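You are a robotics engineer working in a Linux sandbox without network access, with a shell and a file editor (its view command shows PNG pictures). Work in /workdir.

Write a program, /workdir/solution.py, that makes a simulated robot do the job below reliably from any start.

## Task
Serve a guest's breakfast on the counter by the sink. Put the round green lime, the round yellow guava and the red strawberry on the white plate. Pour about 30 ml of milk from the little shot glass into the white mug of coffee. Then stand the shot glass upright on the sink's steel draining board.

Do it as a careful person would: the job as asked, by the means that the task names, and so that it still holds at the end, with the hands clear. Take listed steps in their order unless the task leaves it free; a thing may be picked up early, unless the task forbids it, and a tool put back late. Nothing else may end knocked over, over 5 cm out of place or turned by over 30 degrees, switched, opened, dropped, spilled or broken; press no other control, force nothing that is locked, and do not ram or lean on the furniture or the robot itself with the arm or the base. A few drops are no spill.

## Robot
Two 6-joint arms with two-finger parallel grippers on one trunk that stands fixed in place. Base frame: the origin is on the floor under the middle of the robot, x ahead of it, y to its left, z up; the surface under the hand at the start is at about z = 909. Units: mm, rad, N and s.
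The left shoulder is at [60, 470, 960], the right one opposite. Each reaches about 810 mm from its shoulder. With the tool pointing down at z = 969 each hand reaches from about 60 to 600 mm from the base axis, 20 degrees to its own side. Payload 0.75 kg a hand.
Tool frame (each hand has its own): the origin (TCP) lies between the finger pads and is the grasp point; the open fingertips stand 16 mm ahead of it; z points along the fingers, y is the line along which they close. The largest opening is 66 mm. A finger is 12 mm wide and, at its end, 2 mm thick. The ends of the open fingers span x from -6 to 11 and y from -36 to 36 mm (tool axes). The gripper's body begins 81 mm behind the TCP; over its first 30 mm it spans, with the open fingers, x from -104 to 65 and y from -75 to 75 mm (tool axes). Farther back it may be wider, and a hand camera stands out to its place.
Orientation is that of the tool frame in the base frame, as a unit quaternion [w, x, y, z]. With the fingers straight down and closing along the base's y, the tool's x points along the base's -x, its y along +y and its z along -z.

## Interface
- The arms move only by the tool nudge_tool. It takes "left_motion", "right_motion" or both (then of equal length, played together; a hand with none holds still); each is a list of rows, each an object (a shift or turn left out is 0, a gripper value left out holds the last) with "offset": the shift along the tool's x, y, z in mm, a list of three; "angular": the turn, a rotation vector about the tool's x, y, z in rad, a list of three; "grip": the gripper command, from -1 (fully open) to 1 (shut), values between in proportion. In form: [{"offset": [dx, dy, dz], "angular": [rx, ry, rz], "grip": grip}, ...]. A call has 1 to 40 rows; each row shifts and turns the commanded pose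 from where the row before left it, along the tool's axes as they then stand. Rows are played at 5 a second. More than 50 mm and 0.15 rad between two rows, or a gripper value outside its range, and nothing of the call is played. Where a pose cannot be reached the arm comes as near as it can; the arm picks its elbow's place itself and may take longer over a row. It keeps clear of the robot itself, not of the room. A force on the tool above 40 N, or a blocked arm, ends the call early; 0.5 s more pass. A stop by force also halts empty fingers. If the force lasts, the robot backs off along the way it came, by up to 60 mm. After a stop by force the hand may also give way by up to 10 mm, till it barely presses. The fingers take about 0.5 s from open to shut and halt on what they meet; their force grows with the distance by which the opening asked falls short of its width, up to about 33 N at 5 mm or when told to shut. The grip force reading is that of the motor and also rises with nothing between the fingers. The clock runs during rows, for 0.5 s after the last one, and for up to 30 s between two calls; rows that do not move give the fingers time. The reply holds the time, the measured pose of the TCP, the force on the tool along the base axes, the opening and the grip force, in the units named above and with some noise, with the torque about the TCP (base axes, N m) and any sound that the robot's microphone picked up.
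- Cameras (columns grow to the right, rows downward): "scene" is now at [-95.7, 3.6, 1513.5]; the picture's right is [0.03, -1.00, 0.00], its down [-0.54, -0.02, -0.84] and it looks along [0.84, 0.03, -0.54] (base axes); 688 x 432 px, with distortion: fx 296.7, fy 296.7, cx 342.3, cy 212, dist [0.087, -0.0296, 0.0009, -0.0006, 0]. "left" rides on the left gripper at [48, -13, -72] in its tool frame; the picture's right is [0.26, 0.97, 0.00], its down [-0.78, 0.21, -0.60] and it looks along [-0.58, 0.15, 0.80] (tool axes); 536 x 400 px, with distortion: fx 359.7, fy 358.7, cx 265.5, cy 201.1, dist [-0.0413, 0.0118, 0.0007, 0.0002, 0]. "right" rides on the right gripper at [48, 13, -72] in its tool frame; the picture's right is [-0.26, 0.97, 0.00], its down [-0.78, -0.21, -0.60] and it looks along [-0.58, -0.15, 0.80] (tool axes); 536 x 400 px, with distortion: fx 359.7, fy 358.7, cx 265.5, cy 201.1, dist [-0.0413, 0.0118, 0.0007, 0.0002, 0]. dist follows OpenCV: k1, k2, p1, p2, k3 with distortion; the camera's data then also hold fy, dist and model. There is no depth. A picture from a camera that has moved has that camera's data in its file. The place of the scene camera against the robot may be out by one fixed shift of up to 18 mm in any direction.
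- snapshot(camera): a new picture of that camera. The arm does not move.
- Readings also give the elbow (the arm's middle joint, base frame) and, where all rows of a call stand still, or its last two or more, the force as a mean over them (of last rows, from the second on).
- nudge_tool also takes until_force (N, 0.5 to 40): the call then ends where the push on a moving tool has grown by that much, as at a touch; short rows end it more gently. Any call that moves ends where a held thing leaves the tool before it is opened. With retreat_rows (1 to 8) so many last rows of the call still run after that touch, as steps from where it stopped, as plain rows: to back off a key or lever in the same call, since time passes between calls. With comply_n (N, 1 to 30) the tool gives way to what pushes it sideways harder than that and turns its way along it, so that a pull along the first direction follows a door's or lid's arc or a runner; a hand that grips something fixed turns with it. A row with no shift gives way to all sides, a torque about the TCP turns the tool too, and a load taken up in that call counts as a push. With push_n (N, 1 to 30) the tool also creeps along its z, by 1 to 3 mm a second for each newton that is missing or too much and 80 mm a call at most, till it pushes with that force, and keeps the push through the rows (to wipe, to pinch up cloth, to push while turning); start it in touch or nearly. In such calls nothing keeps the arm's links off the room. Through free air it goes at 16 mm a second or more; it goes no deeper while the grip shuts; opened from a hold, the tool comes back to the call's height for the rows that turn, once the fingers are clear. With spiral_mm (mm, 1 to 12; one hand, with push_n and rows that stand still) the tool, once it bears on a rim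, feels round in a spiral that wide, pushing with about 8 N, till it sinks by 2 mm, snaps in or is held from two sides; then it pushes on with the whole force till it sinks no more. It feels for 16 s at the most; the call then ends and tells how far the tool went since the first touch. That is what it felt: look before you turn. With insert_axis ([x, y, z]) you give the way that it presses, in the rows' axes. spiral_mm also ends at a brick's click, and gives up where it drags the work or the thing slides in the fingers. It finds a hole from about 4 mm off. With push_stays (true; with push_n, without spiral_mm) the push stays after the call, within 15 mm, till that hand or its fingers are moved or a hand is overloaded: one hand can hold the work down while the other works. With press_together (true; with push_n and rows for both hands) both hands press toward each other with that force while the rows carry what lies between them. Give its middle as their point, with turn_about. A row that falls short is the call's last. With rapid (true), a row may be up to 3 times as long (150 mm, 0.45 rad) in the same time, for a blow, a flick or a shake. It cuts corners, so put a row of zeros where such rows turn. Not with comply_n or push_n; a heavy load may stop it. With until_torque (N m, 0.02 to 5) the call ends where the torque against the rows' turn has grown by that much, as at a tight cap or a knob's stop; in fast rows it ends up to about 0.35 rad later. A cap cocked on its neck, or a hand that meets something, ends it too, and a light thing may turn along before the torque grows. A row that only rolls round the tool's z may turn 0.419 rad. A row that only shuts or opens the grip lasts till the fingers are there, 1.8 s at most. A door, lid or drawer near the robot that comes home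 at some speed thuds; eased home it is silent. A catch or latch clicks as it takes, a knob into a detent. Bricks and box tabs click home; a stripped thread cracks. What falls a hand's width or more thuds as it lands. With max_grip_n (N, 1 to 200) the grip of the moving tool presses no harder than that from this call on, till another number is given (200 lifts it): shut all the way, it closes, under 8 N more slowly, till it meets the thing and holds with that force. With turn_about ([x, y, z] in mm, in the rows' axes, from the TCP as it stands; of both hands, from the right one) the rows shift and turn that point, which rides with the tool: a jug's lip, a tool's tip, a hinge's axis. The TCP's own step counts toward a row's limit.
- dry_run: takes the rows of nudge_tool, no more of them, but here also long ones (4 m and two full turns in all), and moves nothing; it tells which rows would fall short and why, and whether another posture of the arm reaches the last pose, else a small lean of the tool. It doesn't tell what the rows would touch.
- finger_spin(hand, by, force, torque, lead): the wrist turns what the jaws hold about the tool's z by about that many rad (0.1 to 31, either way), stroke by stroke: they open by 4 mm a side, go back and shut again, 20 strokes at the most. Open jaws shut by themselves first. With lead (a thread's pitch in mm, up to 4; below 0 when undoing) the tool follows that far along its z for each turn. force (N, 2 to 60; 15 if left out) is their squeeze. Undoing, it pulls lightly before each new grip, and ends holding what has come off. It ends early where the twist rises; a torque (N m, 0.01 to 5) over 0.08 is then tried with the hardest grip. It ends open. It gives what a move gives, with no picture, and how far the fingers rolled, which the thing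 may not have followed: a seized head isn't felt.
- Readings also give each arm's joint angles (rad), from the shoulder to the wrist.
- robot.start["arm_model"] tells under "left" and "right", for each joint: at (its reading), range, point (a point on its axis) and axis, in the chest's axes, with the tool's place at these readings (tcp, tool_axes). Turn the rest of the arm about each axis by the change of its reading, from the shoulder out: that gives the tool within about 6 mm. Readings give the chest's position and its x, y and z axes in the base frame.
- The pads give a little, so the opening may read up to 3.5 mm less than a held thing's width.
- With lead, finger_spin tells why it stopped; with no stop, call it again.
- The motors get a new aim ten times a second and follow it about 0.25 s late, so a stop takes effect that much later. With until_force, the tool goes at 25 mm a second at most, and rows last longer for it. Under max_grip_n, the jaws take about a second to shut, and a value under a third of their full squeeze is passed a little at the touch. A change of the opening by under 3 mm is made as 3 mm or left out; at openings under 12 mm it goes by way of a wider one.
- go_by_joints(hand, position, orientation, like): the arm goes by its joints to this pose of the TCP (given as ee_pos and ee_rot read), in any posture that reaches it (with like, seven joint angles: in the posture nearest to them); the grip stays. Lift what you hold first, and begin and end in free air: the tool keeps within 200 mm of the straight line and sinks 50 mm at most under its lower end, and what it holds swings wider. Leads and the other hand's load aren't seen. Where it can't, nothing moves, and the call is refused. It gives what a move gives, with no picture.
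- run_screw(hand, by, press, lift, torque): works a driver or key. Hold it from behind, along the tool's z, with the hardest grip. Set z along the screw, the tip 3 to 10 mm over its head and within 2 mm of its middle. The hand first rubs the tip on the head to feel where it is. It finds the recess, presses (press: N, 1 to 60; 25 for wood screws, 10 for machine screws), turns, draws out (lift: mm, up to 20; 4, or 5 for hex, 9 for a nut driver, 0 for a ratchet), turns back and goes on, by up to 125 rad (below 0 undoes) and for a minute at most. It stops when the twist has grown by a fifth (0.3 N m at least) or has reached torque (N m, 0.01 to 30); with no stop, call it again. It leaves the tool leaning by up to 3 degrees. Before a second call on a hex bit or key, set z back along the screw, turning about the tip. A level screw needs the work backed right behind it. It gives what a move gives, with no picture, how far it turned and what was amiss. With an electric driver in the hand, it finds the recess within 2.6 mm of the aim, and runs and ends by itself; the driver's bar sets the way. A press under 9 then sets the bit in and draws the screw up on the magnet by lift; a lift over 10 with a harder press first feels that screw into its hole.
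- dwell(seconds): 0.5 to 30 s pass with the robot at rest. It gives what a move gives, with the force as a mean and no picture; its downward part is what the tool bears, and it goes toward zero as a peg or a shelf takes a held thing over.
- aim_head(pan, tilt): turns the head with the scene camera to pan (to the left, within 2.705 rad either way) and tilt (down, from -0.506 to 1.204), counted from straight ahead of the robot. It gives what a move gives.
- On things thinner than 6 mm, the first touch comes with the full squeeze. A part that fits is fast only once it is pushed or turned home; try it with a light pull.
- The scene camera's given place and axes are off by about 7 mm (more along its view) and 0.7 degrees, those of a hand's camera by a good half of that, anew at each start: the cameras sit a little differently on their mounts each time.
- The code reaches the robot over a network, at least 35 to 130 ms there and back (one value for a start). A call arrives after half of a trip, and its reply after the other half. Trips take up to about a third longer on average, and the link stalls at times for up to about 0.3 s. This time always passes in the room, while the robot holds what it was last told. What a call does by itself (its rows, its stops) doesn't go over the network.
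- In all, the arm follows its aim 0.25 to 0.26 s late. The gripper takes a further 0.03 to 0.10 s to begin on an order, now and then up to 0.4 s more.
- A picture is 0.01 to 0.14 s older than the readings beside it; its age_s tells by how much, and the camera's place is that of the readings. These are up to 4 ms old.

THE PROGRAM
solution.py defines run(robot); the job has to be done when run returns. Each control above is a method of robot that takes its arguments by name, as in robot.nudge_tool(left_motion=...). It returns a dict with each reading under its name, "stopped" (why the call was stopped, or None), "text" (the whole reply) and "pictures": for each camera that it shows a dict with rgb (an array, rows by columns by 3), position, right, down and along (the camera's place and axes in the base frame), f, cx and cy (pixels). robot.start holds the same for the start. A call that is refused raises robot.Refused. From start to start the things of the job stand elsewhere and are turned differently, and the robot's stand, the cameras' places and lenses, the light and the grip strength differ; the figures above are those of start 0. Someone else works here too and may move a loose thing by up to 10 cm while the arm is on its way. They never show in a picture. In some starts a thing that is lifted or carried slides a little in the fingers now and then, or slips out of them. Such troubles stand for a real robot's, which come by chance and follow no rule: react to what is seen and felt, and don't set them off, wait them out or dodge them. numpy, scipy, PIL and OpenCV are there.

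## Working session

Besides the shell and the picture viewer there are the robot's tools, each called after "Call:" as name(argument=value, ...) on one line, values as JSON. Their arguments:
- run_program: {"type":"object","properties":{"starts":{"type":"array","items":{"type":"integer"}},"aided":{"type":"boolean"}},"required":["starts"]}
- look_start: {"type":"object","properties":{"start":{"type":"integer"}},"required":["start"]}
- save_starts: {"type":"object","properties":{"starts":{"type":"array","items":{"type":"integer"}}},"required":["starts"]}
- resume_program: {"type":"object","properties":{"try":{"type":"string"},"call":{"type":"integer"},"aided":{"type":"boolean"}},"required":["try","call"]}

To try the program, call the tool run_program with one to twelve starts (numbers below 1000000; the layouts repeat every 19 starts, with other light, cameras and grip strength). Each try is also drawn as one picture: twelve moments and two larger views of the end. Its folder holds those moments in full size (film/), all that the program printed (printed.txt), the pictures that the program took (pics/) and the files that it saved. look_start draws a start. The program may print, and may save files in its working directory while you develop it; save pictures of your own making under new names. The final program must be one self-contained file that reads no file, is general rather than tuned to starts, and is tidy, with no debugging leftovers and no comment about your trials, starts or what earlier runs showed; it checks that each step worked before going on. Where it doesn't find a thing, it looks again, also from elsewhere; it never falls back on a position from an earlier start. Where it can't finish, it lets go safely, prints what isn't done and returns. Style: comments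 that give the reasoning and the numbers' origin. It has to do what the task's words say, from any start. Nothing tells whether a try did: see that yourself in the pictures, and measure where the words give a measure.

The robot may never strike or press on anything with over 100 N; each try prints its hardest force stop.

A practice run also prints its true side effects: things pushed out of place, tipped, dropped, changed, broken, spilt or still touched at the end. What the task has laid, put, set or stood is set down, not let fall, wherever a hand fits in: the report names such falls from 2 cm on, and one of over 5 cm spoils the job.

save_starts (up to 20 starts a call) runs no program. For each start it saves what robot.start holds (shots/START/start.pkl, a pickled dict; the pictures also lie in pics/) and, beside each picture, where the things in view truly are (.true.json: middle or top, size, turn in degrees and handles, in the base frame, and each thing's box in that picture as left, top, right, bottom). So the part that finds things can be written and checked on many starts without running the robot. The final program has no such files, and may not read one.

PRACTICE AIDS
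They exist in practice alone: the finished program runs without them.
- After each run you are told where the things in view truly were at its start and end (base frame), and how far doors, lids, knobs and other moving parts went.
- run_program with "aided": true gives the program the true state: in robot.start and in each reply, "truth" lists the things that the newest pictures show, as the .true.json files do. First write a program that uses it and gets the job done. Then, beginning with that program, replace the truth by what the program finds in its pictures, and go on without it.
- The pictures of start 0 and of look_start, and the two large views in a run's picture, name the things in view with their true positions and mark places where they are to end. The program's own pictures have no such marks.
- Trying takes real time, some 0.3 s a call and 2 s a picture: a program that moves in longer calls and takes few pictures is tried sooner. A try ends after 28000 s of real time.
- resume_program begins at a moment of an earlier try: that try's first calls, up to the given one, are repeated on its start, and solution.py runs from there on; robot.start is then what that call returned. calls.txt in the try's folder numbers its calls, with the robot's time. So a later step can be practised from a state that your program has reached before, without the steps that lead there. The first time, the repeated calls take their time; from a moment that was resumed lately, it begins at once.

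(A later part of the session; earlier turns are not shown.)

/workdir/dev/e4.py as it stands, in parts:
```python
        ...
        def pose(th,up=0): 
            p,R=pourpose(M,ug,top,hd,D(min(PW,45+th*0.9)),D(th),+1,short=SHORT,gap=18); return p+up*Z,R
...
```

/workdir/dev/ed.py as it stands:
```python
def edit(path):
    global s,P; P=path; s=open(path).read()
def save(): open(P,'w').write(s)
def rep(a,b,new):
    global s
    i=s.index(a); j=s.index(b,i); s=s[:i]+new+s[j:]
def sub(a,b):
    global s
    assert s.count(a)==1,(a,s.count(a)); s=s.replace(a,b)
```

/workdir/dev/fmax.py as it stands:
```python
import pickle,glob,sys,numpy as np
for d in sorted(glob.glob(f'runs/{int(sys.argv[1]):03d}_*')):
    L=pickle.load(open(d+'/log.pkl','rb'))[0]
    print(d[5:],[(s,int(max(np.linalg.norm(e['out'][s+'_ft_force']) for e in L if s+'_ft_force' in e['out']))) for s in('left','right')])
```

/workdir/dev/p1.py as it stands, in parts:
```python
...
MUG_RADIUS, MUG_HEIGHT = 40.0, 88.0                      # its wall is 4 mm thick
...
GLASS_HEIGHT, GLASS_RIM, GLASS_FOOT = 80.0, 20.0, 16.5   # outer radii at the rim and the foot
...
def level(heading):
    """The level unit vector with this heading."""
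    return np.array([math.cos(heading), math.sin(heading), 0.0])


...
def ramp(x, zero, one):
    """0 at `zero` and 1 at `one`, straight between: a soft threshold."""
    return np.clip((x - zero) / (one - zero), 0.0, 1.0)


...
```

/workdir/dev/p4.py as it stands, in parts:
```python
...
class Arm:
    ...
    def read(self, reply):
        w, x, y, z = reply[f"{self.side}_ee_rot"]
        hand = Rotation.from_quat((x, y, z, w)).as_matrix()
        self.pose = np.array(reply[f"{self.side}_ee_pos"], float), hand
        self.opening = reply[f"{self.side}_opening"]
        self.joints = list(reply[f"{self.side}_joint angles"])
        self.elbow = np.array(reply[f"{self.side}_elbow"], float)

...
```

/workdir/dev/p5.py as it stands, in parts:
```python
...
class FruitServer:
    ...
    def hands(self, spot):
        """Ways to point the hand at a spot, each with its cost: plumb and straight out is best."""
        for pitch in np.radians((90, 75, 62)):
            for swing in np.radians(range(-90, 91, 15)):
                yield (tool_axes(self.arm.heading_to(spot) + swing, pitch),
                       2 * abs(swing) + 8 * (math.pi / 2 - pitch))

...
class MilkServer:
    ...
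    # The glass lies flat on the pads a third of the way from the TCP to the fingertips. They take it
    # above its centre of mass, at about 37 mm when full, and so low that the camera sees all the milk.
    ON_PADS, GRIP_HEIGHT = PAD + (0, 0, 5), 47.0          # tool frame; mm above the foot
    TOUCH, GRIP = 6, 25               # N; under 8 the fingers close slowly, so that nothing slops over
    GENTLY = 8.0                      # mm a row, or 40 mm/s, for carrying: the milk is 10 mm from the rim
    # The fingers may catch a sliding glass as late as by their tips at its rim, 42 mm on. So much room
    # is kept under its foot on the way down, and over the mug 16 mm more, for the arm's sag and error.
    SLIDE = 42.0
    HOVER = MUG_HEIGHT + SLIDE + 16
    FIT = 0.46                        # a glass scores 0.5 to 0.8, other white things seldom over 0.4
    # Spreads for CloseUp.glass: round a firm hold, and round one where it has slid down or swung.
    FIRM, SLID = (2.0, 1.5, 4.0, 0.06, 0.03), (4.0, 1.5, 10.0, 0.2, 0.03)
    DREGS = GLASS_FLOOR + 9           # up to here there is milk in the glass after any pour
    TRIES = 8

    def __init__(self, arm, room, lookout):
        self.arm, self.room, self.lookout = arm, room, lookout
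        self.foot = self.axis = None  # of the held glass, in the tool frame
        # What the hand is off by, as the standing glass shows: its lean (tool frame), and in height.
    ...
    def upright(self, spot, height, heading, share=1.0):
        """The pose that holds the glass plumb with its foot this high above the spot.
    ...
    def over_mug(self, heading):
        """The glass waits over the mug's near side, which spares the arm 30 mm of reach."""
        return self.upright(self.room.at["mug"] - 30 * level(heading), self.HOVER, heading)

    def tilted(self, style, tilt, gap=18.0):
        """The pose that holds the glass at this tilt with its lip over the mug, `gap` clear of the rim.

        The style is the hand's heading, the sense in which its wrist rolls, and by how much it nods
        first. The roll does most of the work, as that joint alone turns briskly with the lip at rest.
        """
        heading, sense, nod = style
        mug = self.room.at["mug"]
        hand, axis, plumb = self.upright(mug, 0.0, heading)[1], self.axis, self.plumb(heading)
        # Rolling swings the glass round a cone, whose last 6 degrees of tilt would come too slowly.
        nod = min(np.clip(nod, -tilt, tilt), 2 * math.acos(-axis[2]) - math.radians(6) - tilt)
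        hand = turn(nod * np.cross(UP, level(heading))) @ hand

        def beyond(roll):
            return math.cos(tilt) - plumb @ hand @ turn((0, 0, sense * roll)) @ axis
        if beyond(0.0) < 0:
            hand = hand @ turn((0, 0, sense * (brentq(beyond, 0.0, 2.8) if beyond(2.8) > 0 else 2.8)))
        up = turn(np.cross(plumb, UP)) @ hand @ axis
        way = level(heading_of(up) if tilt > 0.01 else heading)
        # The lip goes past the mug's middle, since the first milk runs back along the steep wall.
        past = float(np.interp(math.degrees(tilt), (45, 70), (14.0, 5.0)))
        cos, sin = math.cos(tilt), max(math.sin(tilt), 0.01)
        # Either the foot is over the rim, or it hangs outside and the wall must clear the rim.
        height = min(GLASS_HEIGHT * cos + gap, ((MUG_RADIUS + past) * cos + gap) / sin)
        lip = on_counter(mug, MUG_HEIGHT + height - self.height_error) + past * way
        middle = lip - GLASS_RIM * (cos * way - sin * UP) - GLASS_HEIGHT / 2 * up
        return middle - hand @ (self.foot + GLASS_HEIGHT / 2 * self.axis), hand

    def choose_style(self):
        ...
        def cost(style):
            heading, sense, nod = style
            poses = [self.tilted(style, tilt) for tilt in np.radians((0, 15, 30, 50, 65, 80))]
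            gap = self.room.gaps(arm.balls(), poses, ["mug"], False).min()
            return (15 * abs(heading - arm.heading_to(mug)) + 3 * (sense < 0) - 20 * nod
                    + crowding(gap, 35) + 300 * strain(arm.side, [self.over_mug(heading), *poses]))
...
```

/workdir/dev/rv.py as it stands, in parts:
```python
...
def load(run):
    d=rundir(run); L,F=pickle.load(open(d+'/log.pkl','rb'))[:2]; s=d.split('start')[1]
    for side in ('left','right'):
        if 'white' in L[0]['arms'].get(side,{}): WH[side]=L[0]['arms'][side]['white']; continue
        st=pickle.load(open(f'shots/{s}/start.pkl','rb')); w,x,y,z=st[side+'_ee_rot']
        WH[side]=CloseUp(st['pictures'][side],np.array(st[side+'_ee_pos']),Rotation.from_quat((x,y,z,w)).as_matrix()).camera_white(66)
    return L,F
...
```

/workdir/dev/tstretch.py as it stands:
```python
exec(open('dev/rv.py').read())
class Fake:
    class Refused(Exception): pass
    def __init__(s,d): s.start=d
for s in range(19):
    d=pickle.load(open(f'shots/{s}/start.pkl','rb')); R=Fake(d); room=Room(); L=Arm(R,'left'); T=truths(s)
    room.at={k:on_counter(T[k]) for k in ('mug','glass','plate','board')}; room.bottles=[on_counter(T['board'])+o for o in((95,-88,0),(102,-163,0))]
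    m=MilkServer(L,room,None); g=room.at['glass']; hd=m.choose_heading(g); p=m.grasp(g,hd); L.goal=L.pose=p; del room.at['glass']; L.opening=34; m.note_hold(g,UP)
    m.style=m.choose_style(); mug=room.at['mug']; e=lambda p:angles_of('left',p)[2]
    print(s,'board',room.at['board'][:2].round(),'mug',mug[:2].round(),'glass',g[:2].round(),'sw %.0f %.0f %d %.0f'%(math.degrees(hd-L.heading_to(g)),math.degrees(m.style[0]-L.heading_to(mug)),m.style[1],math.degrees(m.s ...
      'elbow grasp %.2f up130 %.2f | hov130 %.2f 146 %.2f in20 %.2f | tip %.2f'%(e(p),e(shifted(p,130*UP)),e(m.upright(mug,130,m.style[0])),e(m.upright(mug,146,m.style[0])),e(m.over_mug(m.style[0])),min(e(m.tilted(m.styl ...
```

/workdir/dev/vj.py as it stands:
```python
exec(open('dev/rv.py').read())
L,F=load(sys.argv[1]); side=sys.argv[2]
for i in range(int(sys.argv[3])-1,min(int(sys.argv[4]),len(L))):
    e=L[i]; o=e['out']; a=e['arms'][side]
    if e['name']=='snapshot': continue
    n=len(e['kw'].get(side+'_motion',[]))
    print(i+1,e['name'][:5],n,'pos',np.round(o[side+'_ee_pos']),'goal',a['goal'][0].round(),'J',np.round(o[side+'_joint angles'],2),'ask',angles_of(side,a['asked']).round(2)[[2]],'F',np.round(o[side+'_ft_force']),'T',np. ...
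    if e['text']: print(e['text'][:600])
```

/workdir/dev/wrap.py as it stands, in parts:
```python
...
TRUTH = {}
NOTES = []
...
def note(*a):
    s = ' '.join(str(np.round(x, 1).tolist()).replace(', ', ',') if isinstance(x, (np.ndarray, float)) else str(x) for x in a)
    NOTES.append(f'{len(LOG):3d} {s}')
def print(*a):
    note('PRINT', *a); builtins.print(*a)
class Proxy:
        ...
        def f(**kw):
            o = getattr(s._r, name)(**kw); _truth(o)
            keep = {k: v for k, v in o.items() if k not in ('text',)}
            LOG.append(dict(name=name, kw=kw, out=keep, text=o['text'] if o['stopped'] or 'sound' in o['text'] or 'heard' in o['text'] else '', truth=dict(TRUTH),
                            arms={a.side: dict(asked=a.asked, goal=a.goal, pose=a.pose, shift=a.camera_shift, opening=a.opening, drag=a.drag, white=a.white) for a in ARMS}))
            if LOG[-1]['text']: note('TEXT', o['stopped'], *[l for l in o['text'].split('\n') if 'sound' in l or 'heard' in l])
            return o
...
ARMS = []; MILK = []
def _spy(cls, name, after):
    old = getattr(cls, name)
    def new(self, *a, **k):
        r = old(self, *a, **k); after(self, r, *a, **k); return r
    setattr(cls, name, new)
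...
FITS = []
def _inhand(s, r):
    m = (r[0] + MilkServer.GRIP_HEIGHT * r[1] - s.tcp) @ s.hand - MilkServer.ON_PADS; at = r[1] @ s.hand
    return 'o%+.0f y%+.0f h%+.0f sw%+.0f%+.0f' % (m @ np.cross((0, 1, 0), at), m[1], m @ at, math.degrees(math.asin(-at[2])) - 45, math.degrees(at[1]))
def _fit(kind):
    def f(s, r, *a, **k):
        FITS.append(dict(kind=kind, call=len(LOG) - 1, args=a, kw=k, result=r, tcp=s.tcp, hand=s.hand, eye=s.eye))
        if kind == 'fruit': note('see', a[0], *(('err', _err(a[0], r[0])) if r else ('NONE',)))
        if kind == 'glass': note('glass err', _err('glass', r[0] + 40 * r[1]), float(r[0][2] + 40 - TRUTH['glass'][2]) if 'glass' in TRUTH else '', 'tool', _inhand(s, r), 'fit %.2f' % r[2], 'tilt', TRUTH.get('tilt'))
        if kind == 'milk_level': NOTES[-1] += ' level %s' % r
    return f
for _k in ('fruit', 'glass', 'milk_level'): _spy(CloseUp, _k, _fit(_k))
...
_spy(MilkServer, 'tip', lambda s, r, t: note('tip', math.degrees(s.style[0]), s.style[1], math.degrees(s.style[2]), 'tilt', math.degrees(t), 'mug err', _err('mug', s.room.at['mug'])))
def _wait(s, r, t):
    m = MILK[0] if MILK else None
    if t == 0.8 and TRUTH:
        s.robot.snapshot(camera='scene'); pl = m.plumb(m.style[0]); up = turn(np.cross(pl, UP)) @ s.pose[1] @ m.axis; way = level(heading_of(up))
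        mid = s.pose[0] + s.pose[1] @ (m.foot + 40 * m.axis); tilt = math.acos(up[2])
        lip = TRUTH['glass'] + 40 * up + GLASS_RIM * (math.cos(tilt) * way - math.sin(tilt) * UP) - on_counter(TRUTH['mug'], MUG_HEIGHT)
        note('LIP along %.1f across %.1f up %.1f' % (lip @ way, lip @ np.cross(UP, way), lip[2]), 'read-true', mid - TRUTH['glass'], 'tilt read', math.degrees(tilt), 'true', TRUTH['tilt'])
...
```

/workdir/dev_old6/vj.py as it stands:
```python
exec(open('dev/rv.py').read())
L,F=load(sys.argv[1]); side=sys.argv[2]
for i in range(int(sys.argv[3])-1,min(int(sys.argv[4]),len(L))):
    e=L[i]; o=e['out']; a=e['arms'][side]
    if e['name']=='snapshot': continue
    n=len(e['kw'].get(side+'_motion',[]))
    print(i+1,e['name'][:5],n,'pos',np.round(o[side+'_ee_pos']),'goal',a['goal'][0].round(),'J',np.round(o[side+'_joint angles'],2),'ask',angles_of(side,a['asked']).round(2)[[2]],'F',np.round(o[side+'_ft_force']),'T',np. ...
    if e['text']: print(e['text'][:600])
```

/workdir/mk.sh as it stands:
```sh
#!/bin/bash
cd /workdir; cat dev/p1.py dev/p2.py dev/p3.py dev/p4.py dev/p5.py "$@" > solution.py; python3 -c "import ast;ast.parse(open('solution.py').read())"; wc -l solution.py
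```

```bash
cd /workdir && cat > /tmp/e.py <<'EOF'
exec(open('dev/ed.py').read())
edit('dev/p5.py')
sub('''        """The glass waits over the mug's near side, which spares the arm 30 mm of reach."""
        return self.upright(self.room.at["mug"] - 30 * level(heading), self.HOVER, heading)
''','''        return self.upright(self.room.at["mug"] - self.NEARER * level(heading), self.HOVER, heading)
''')
sub('''    HOVER = MUG_HEIGHT + SLIDE + 16
''','''    HOVER = MUG_HEIGHT + SLIDE + 16
    NEARER = 45.0                     # the glass waits over the mug's near rim, which spares the arm reach
''')
sub('''        middle = lip - GLASS_RIM * (cos * way''','''        # Till 20 degrees, where nothing can run out yet, the glass is coming in from where it waited.
        lip -= self.NEARER * ramp(math.degrees(tilt), 20, 0) * level(heading)
        middle = lip - GLASS_RIM * (cos * way''')
sub("np.radians((0, 15, 30, 50, 65, 80))]","np.radians((0, 20, 35, 50, 65, 80))]")
sub("np.radians((90, 75, 62))","np.radians((90, 75, 62, 50))")
save()
edit('dev/wrap.py')
sub("""        if kind == 'glass': note(""","""        if kind == 'glass' and ARMS[0].opening > 50: note(""")
sub("""        if kind == 'milk_level': NOTES[-1] += ' level %s' % r
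""","""        if kind == 'milk_level' and ARMS[0].opening > 50: NOTES[-1] += ' level %s' % r
""")
sub("def _wait(s, r, t):","""def _held(s, r):
    G = [f for f in FITS if f['kind'] == 'glass'][-3:]; V = type('V', (), dict(tcp=s.arm.pose[0], hand=s.arm.pose[1]))
    note('held', _inhand(V, (V.tcp + V.hand @ s.foot, V.hand @ s.axis)), 'fits', *['%.2f' % f['result'][2] for f in G], 'tilt', TRUTH.get('tilt'), 'level', str(r), 'LOOSE' * int(s.loose))
_spy(MilkServer, 'check_hold', _held)
def _wait(s, r, t):""")
save()
EOF
python3 /tmp/e.py && ./mk.sh && awk 'length>106{print FILENAME": "FNR}' dev/p[1-5].py; python3 dev/tstretch.py | sed 's/board.*sw/sw/; s/elbow.*in20/hov/' & python3 dev/tsim.py 1 0; wait
```

```text
1704 solution.py
dev/p5.py: 338
0 sw 0 10 -1 -5 hov 1.01 | tip 0.93
1 sw 0 0 1 5 hov 1.40 | tip 1.21
2 sw 0 0 1 5 hov 1.20 | tip 0.95
3 sw 0 0 -1 5 hov 1.45 | tip 1.27
4 sw 0 0 1 -5 hov 1.11 | tip 1.07
5 sw 0 0 1 5 hov 1.28 | tip 1.06
6 sw 0 0 1 -15 hov 0.66 | tip 0.80
7 sw -10 0 1 5 hov 1.63 | tip 1.50
8 sw 0 0 1 -5 hov 0.89 | tip 0.81
9 sw 0 0 1 5 hov 1.29 | tip 1.07
10 sw 0 0 1 5 hov 1.46 | tip 1.28
11 sw 0 0 1 -5 hov 1.12 | tip 1.07
12 sw 0 0 1 -15 hov 1.00 | tip 1.12
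13 sw -20 0 1 -5 hov 0.98 | tip 0.91
14 sw -10 0 1 5 hov 1.30 | tip 1.08
15 sw 20 0 -1 5 hov 1.51 | tip 1.35
16 sw 0 0 1 -5 hov 1.10 | tip 1.05
17 sw 30 0 -1 5 hov 1.29 | tip 1.07
18 sw 0 10 1 5 hov 1.13 | tip 0.89
```

```bash
cd /workdir && sed -i 's/# the glass waits over the mug.s near rim, which spares the arm reach/# the glass waits over the mug'"'"'s near rim: that saves reach/' dev/p5.py && ./mk.sh dev/wrap.py && cat > dev/brief.sh <<'EOF'
#!/bin/bash
# brief notes of a run
for d in runs/$(printf %03d $1)_start${2:-*}; do echo "== $d"; grep -v "see \|scene plate\|scene mug\|survey\|grip \|sag\|glass err" $d/notes.txt | sed -e 's/read-true [^ ]* //' | cut -c1-${W:-110}; done
EOF
```

```text
1782 solution.py
```

Call:
run_program(starts=[44,50,36,37], aided=true)

```text
start 44: the program ran to its end; ended at 145 s after 109 calls; force stops 0; side effects: none; picture: runs/040_start44/film.png
truly, at the start (base frame, mm): strawberry middle [449.0, -466.0, 937.0], turned 76.0 degrees; side plate top [440.0, -200.0, 931.0], turned -90.0 degrees; guava middle [455.0, -370.0, 946.0], turned -88.0 degrees; lime middle [383.0, -389.0, 944.0], turned 27.0 degrees; shot glass middle [383.0, 10.0, 963.0], turned -47.0 degrees; coffee mug middle [511.0, -47.0, 967.0], turned 1.0 degrees; draining board top [510.0, 235.0, 923.0], turned -90.0 degrees; side plate middle [440.0, -200.0, 935.0], turned -90.0 degrees; small plate dial middle [572.0, -255.0, 974.0], turned to 0.0 degrees (shut 0.0, open 240.0); large plate dial middle [572.0, -465.0, 974.0], turned to 0.0 degrees (shut 0.0, open 240.0); lid middle [605.0, 147.0, 1158.0], turned -115.0 degrees
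truly, at the end (base frame, mm): strawberry middle [419.0, -216.0, 945.0], turned 48.0 degrees; side plate top [440.0, -200.0, 931.0], turned -90.0 degrees; guava middle [469.0, -214.0, 954.0], turned -86.0 degrees; lime middle [434.0, -163.0, 952.0], turned 39.0 degrees; shot glass middle [515.0, 234.0, 963.0], turned -18.0 degrees; coffee mug middle [511.0, -47.0, 967.0], turned 1.0 degrees; draining board top [510.0, 235.0, 923.0], turned -90.0 degrees; large plate dial middle [572.0, -465.0, 974.0], turned to 0.0 degrees (shut 0.0, open 240.0); sponge middle [450.0, -690.0, 939.0]; side plate middle [440.0, -200.0, 935.0], turned -90.0 degrees; small plate dial middle [572.0, -255.0, 974.0], turned to 0.0 degrees (shut 0.0, open 240.0); hot plate plug middle [580.0, -647.0, 940.0], turned 104.0 degrees; lid middle [605.0, 147.0, 1158.0], turned -115.0 degrees
truly, parts that move: small plate dial turns from 0 (shut) to 240 (open) degrees: 0 at the start, 0 to 0 on the way, 0 at the end; large plate dial turns from 0 (shut) to 240 (open) degrees: 0 at the start, 0 to 0 on the way, 0 at the end; coffee maker lid turns from 0 (shut) to 88 (open) degrees: -0 at the start, -0 to -0 on the way, -0 at the end; tap spout turns from -60 (shut) to 45 (open) degrees: 0 at the start, 0 to 0 on the way, 0 at the end
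Breakfast is served, with 28 ml of milk in the coffee.

start 50: the program ran to its end; ended at 155 s after 131 calls; force stops 0; side effects: none; picture: runs/040_start50/film.png
truly, at the start (base frame, mm): strawberry middle [318.0, -584.0, 937.0], turned -131.0 degrees; side plate top [390.0, -200.0, 931.0], turned -90.0 degrees; guava middle [450.0, -425.0, 946.0], turned 67.0 degrees; lime middle [331.0, -346.0, 944.0], turned 46.0 degrees; shot glass middle [330.0, 35.0, 963.0], turned -37.0 degrees; coffee mug middle [456.0, 0.0, 967.0], turned 72.0 degrees; draining board top [460.0, 235.0, 923.0], turned -90.0 degrees; side plate middle [390.0, -200.0, 935.0], turned -90.0 degrees; small plate dial middle [522.0, -255.0, 974.0], turned to 0.0 degrees (shut 0.0, open 240.0); large plate dial middle [522.0, -465.0, 974.0], turned to 0.0 degrees (shut 0.0, open 240.0); lid middle [555.0, 147.0, 1158.0], turned -115.0 degrees; water bottle middle [555.0, 147.0, 1043.0], turned -115.0 degrees; hot plate middle [640.0, -350.0, 957.0], turned -90.0 degrees; tap spout middle [737.0, 496.0, 1097.0], turned to 0.0 degrees (shut -60.0, open 45.0); lid middle [562.0, 72.0, 1158.0], turned -85.0 degrees
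truly, at the end (base frame, mm): strawberry middle [366.0, -218.0, 945.0], turned -20.0 degrees; side plate top [390.0, -200.0, 931.0], turned -90.0 degrees; guava middle [414.0, -210.0, 954.0], turned 21.0 degrees; lime middle [389.0, -161.0, 952.0], turned 52.0 degrees; shot glass middle [461.0, 237.0, 963.0], turned -10.0 degrees; coffee mug middle [456.0, 0.0, 967.0], turned 72.0 degrees; draining board top [460.0, 235.0, 923.0], turned -90.0 degrees; large plate dial middle [522.0, -465.0, 974.0], turned to 0.0 degrees (shut 0.0, open 240.0); sponge middle [400.0, -690.0, 939.0]; small plate dial middle [522.0, -255.0, 974.0], turned to 0.0 degrees (shut 0.0, open 240.0); hot plate plug middle [530.0, -647.0, 940.0], turned 104.0 degrees; side plate middle [390.0, -200.0, 935.0], turned -90.0 degrees; lid middle [555.0, 147.0, 1158.0], turned -115.0 degrees; hot plate middle [640.0, -350.0, 957.0], turned -90.0 degrees; water bottle middle [555.0, 147.0, 1043.0], turned -115.0 degrees; tap spout middle [737.0, 496.0, 1097.0], turned to 0.0 degrees (shut -60.0, open 45.0)
truly, parts that move: small plate dial turns from 0 (shut) to 240 (open) degrees: 0 at the start, 0 to 0 on the way, 0 at the end; large plate dial turns from 0 (shut) to 240 (open) degrees: 0 at the start, 0 to 0 on the way, 0 at the end; tap spout turns from -60 (shut) to 45 (open) degrees: 0 at the start, 0 to 0 on the way, 0 at the end; coffee maker lid turns from 0 (shut) to 88 (open) degrees: -0 at the start, -0 to -0 on the way, -0 at the end
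Breakfast is served, with 31 ml of milk in the coffee.

start 36: the program ran to its end; ended at 162 s after 128 calls; force stops 0; side effects: none; picture: runs/040_start36/film.png
truly, at the start (base frame, mm): strawberry middle [556.0, -436.0, 937.0], turned -57.0 degrees; side plate top [531.0, -60.0, 931.0], turned 180.0 degrees; guava middle [568.0, -276.0, 946.0], turned 44.0 degrees; lime middle [490.0, -340.0, 944.0], turned 161.0 degrees; shot glass middle [500.0, 100.0, 963.0], turned -8.0 degrees; coffee mug middle [554.0, 215.0, 967.0], turned 92.0 degrees; draining board top [610.0, 335.0, 923.0], turned -90.0 degrees; sponge middle [550.0, -590.0, 939.0]; large plate dial middle [672.0, -365.0, 974.0], turned to 0.0 degrees (shut 0.0, open 240.0); hot plate plug middle [680.0, -546.0, 940.0], turned 104.0 degrees
truly, at the end (base frame, mm): strawberry middle [507.0, -81.0, 945.0], turned 39.0 degrees; side plate top [531.0, -60.0, 931.0], turned 179.0 degrees; guava middle [556.0, -81.0, 954.0], turned 59.0 degrees; lime middle [518.0, -30.0, 952.0], turned -152.0 degrees; shot glass middle [619.0, 339.0, 963.0], turned -21.0 degrees; coffee mug middle [554.0, 215.0, 967.0], turned 92.0 degrees; draining board top [610.0, 335.0, 923.0], turned -90.0 degrees; sponge middle [550.0, -590.0, 939.0]; large plate dial middle [672.0, -365.0, 974.0], turned to 0.0 degrees (shut 0.0, open 240.0); hot plate plug middle [680.0, -546.0, 940.0], turned 104.0 degrees
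truly, parts that move: large plate dial turns from 0 (shut) to 240 (open) degrees: 0 at the start, 0 to 0 on the way, 0 at the end; small plate dial turns from 0 (shut) to 240 (open) degrees: 0 at the start, 0 to 0 on the way, 0 at the end; coffee maker lid turns from 0 (shut) to 88 (open) degrees: -0 at the start, -0 to -0 on the way, -0 at the end; tap spout turns from -60 (shut) to 45 (open) degrees: 0 at the start, 0 to 0 on the way, 0 at the end; cold tap turns from 0 (shut) to 120 (open) degrees: 0 at the start, 0 to 0 on the way, 0 at the end
Breakfast is served, with 32 ml of milk in the coffee.

start 37: the program ran to its end; ended at 142 s after 109 calls; force stops 0; side effects: none; picture: runs/040_start37/film.png
truly, at the start (base frame, mm): strawberry middle [284.0, -464.0, 937.0], turned 43.0 degrees; side plate top [327.0, -210.0, 931.0], turned 94.0 degrees; guava middle [408.0, -479.0, 946.0], turned -121.0 degrees; lime middle [305.0, -405.0, 944.0], turned -88.0 degrees; shot glass middle [353.0, 93.0, 963.0], turned 146.0 degrees; coffee mug middle [382.0, -28.0, 967.0], turned -153.0 degrees; draining board top [410.0, 235.0, 923.0], turned -90.0 degrees; side plate middle [327.0, -210.0, 935.0], turned 94.0 degrees; small plate dial middle [472.0, -255.0, 974.0], turned to 0.0 degrees (shut 0.0, open 240.0); large plate dial middle [472.0, -465.0, 974.0], turned to 0.0 degrees (shut 0.0, open 240.0); lid middle [505.0, 147.0, 1158.0], turned -115.0 degrees; tap spout middle [687.0, 496.0, 1097.0], turned to 0.0 degrees (shut -60.0, open 45.0); water bottle middle [505.0, 147.0, 1043.0], turned -115.0 degrees; hot plate middle [590.0, -350.0, 957.0], turned -90.0 degrees; sink stopper middle [550.0, 765.0, 937.0], turned -90.0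 degrees
truly, at the end (base frame, mm): strawberry middle [308.0, -221.0, 945.0], turned 56.0 degrees; side plate top [327.0, -210.0, 931.0], turned 94.0 degrees; guava middle [361.0, -219.0, 954.0], turned -159.0 degrees; lime middle [323.0, -172.0, 952.0], turned -98.0 degrees; shot glass middle [422.0, 243.0, 963.0], turned 168.0 degrees; coffee mug middle [382.0, -28.0, 967.0], turned -153.0 degrees; draining board top [410.0, 235.0, 923.0], turned -90.0 degrees; large plate dial middle [472.0, -465.0, 974.0], turned to 0.0 degrees (shut 0.0, open 240.0); sponge middle [350.0, -690.0, 939.0]; hot plate plug middle [480.0, -647.0, 940.0], turned 104.0 degrees; small plate dial middle [472.0, -255.0, 974.0], turned to 0.0 degrees (shut 0.0, open 240.0); side plate middle [327.0, -210.0, 935.0], turned 94.0 degrees; hot plate middle [590.0, -350.0, 957.0], turned -90.0 degrees; lid middle [505.0, 147.0, 1158.0], turned -115.0 degrees; tap spout middle [687.0, 496.0, 1097.0], turned to 0.0 degrees (shut -60.0, open 45.0); water bottle middle [505.0, 147.0, 1043.0], turned -115.0 degrees
truly, parts that move: small plate dial turns from 0 (shut) to 240 (open) degrees: 0 at the start, 0 to 0 on the way, 0 at the end; large plate dial turns from 0 (shut) to 240 (open) degrees: 0 at the start, 0 to 0 on the way, 0 at the end; tap spout turns from -60 (shut) to 45 (open) degrees: 0 at the start, 0 to 0 on the way, 0 at the end; coffee maker lid turns from 0 (shut) to 88 (open) degrees: -0 at the start, -0 to -0 on the way, -0 at the end
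Breakfast is served, with 29 ml of milk in the coffee.
```

```bash
cd /workdir && dev/brief.sh 40; python3 dev/fmax.py 40
```

```text
== runs/040_start36
102 held o-2 y+1 h-2 sw+1-0 fits 0.83 0.83 0.82 tilt 1 level 70.25 
104 held o-2 y+1 h-1 sw+2-1 fits 0.76 0.75 0.72 tilt 1 level 70.0 
108 LIP along 4.2 across -10.7 up 27.6 tilt read 72.9 true 78
110 tip -28.5 -1 5.0 tilt 73.5 mug err [7.4,1.3]
111 held o-1 y+2 h-2 sw+1-0 fits 0.70 0.70 0.63 tilt 2 level 26.0 
114 held o-1 y+2 h-2 sw+1+0 fits 0.70 0.70 0.38 tilt 1 level 26.25 
128 PRINT Breakfast is served, with 32 ml of milk in the coffee.
== runs/040_start37
 73 held o-2 y+1 h-0 sw+2-1 fits 0.79 0.80 0.72 tilt 0 level 69.75 
 76 held o-2 y+0 h-0 sw+2-1 fits 0.74 0.74 0.68 tilt 2 level 69.25 
 80 LIP along -2.6 across 1.0 up 22.1 tilt read 72.3 true 72
 82 tip -54.7 1 -5.0 tilt 73.1 mug err [7.7,-0.1]
 83 held o-2 y+0 h+0 sw+6+0 fits 0.74 0.73 0.47 tilt 3 level 39.0 
 86 held o-2 y+0 h+0 sw+5+0 fits 0.77 0.77 0.52 tilt 2 level 38.25 
 90 LIP along -2.1 across -0.9 up 21.4 tilt read 74.5 true 74
 92 tip -54.7 1 -5.0 tilt 75.4 mug err [7.7,-0.1]
 93 held o-2 y+1 h+2 sw+8+1 fits 0.72 0.72 0.50 tilt 2 level 31.5 
 96 held o-2 y-0 h+1 sw+9+0 fits 0.65 0.65 0.42 tilt 1 level 31.75 
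109 PRINT Breakfast is served, with 29 ml of milk in the coffee.
== runs/040_start44
 84 held o-3 y+0 h+2 sw+3+1 fits 0.70 0.70 0.53 tilt 1 level 69.5 
 87 held o-4 y+0 h+2 sw+2+1 fits 0.72 0.71 0.54 tilt 3 level 69.25 
 91 LIP along 0.9 across 1.5 up 21.7 tilt read 72.8 true 75
 93 tip -49.6 1 -15.0 tilt 73.5 mug err [5.8,2.2]
 94 held o-4 y+0 h+1 sw+2+1 fits 0.68 0.68 0.59 tilt 3 level 32.0 
 97 held o-3 y+0 h+1 sw+1+2 fits 0.62 0.62 0.45 tilt 3 level 31.25 
109 PRINT Breakfast is served, with 28 ml of milk in the coffee.
== runs/040_start50
 95 held o-4 y+1 h+2 sw+3-0 fits 0.60 0.60 0.60 tilt 1 level 69.75 
 98 held o-4 y+0 h+2 sw+2-0 fits 0.70 0.70 0.59 tilt 2 level 69.0 
102 LIP along 2.1 across -1.7 up 23.5 tilt read 73.1 true 73
104 tip -51.5 1 -15.0 tilt 73.7 mug err [-0.9,-1.7]
105 held o-4 y+0 h+3 sw+4-1 fits 0.72 0.72 0.48 tilt 2 level 35.75 
108 held o-4 y-0 h+3 sw+4-1 fits 0.74 0.74 0.50 tilt 4 level 35.25 
112 LIP along 0.2 across -3.0 up 22.8 tilt read 76.6 true 77
114 tip -51.5 1 -15.0 tilt 77.3 mug err [-0.9,-1.7]
115 held o-4 y-0 h+3 sw+4-1 fits 0.71 0.71 0.47 tilt 4 level 27.75 
118 held o-4 y-0 h+2 sw+4-1 fits 0.65 0.65 0.40 tilt 4 level 28.25 
131 PRINT Breakfast is served, with 31 ml of milk in the coffee.
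040_start36 [('left', 23), ('right', 22)]
040_start37 [('left', 21), ('right', 17)]
040_start44 [('left', 33), ('right', 24)]
040_start50 [('left', 27), ('right', 18)]
```

```bash
cd /workdir && python3 dev/vj.py 40.44 left 83 98 | cut -c1-150
```

```text
83 nudge 4 pos [388.  16. 993.] goal [387.  14. 996.] J [ 0.96  0.28  0.    1.6  -0.06  0.52  0.04] ask [1.39] F [  2.   0. -11.] T [-0.3 -0.1 -0. ] 
85 nudge 29 pos [ 469.  -15. 1109.] goal [ 470.  -14. 1117.] J [ 0.88  0.61  0.    0.66 -0.04  1.18  0.  ] ask [0.44] F [-18.  23. -15.] T [-0.3 -0.1 
86 nudge 1 pos [ 471.  -15. 1115.] goal [ 470.  -14. 1117.] J [ 0.88  0.61  0.    0.64 -0.04  1.18 -0.  ] ask [0.42] F [-18.  22. -15.] T [-0.2 -0.3  
89 nudge 18 pos [ 528.  -49. 1038.] goal [ 525.  -49. 1050.] J [ 0.84  0.68  0.    0.91 -0.02  0.59 -1.78] ask [0.71] F [-2.  2.  3.] T [0.  0.2 0. ] 
90 dwell 0 pos [ 527.  -49. 1037.] goal [ 525.  -49. 1050.] J [ 0.84  0.68  0.    0.91 -0.02  0.59 -1.8 ] ask [0.71] F [ 1. -3.  4.] T [ 0.3  0.2 -0. 
92 nudge 18 pos [ 472.  -15. 1111.] goal [ 470.  -15. 1117.] J [ 0.88  0.6   0.    0.67 -0.04  1.16  0.  ] ask [0.44] F [-18.  22. -15.] T [-0.2 -0.3 
93 dwell 0 pos [ 472.  -15. 1111.] goal [ 470.  -15. 1117.] J [ 0.88  0.61  0.    0.66 -0.04  1.16  0.  ] ask [0.44] F [-17.  21. -13.] T [-0.2 -0.3  
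95 nudge 16 pos [ 519.  233. 1116.] goal [ 519.  234. 1117.] J [ 0.49  0.09  0.    1.44 -0.04  0.9   0.01] ask [1.25] F [ 17. -10.   6.] T [0.3 0.3 0.
96 nudge 7 pos [ 519.  236. 1010.] goal [ 519.  234. 1013.] J [ 0.48  0.13  0.    1.73 -0.07  0.57  0.05] ask [1.54] F [2. 0. 6.] T [0.1 0.3 0. ] 
98 nudge 4 pos [518. 236. 979.] goal [517. 235. 984.] J [ 0.49  0.16  0.    1.83 -0.11  0.43  0.08] ask [1.64] F [ 3. -0.  6.] T [0.1 0.4 0. ] 
```

```bash
cd /workdir && cat > /tmp/f.py <<'EOF'
import pickle,glob,sys,numpy as np
R={}
for d in sorted(glob.glob('runs/0[234]*_*')):
    try: L=pickle.load(open(d+'/log.pkl','rb'))[0]
    except Exception: continue
    for s in('left','right'):
        for e in L:
            o=e['out']
            if s+'_ft_force' in o and s+'_motion' in e['kw']: R.setdefault(s,[]).append((o[s+'_joint angles'][3],np.linalg.norm(o[s+'_ft_force']),int(d.split('start')[1])))
for s,r in R.items():
    r=np.array(r)
    for lo,hi in((0,.3),(.3,.45),(.45,.6),(.6,.7),(.7,.8),(.8,.9),(.9,1.1),(1.1,1.4),(1.4,3)):
        q=r[(r[:,0]>=lo)&(r[:,0]<hi)]
        per=sorted((int(q[q[:,2]==k,1].max()) for k in set(q[:,2])),reverse=True)
        print(s,lo,hi,len(q),per[:12])
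EOF
python3 /tmp/f.py
```

```text
left 0 0.3 27 [14, 13, 10, 8]
left 0.3 0.45 18 [34, 27, 18]
left 0.45 0.6 5 [34, 34]
left 0.6 0.7 12 [34, 34, 30]
left 0.7 0.8 30 [36, 29, 29, 29, 6]
left 0.8 0.9 38 [36, 35, 33, 30, 25, 25]
left 0.9 1.1 222 [31, 30, 30, 28, 26, 26, 26, 24, 24, 7, 4]
left 1.1 1.4 215 [28, 27, 25, 24, 24, 23, 22, 22, 22, 22, 21, 21]
left 1.4 3 1045 [36, 23, 22, 22, 20, 20, 20, 19, 19, 19, 18, 18]
right 0 0.3 0 []
right 0.3 0.45 3 [29, 24]
right 0.45 0.6 5 [31, 30]
right 0.6 0.7 32 [37, 36, 36, 29, 27, 25]
right 0.7 0.8 72 [37, 36, 35, 33, 33, 31, 31, 30, 29, 28, 27]
right 0.8 0.9 94 [34, 33, 33, 33, 32, 31, 29, 28, 27, 19]
right 0.9 1.1 190 [30, 29, 29, 28, 28, 26, 25, 24, 23, 22, 22, 15]
right 1.1 1.4 404 [27, 25, 25, 24, 24, 24, 23, 23, 23, 23, 23, 22]
right 1.4 3 971 [22, 20, 19, 18, 18, 18, 18, 17, 17, 17, 17, 17]
```

```bash
cd /workdir && ./mk.sh && cp solution.py sol_041.py && awk 'length>106' solution.py | wc -l
```

```text
1704 solution.py
0
```

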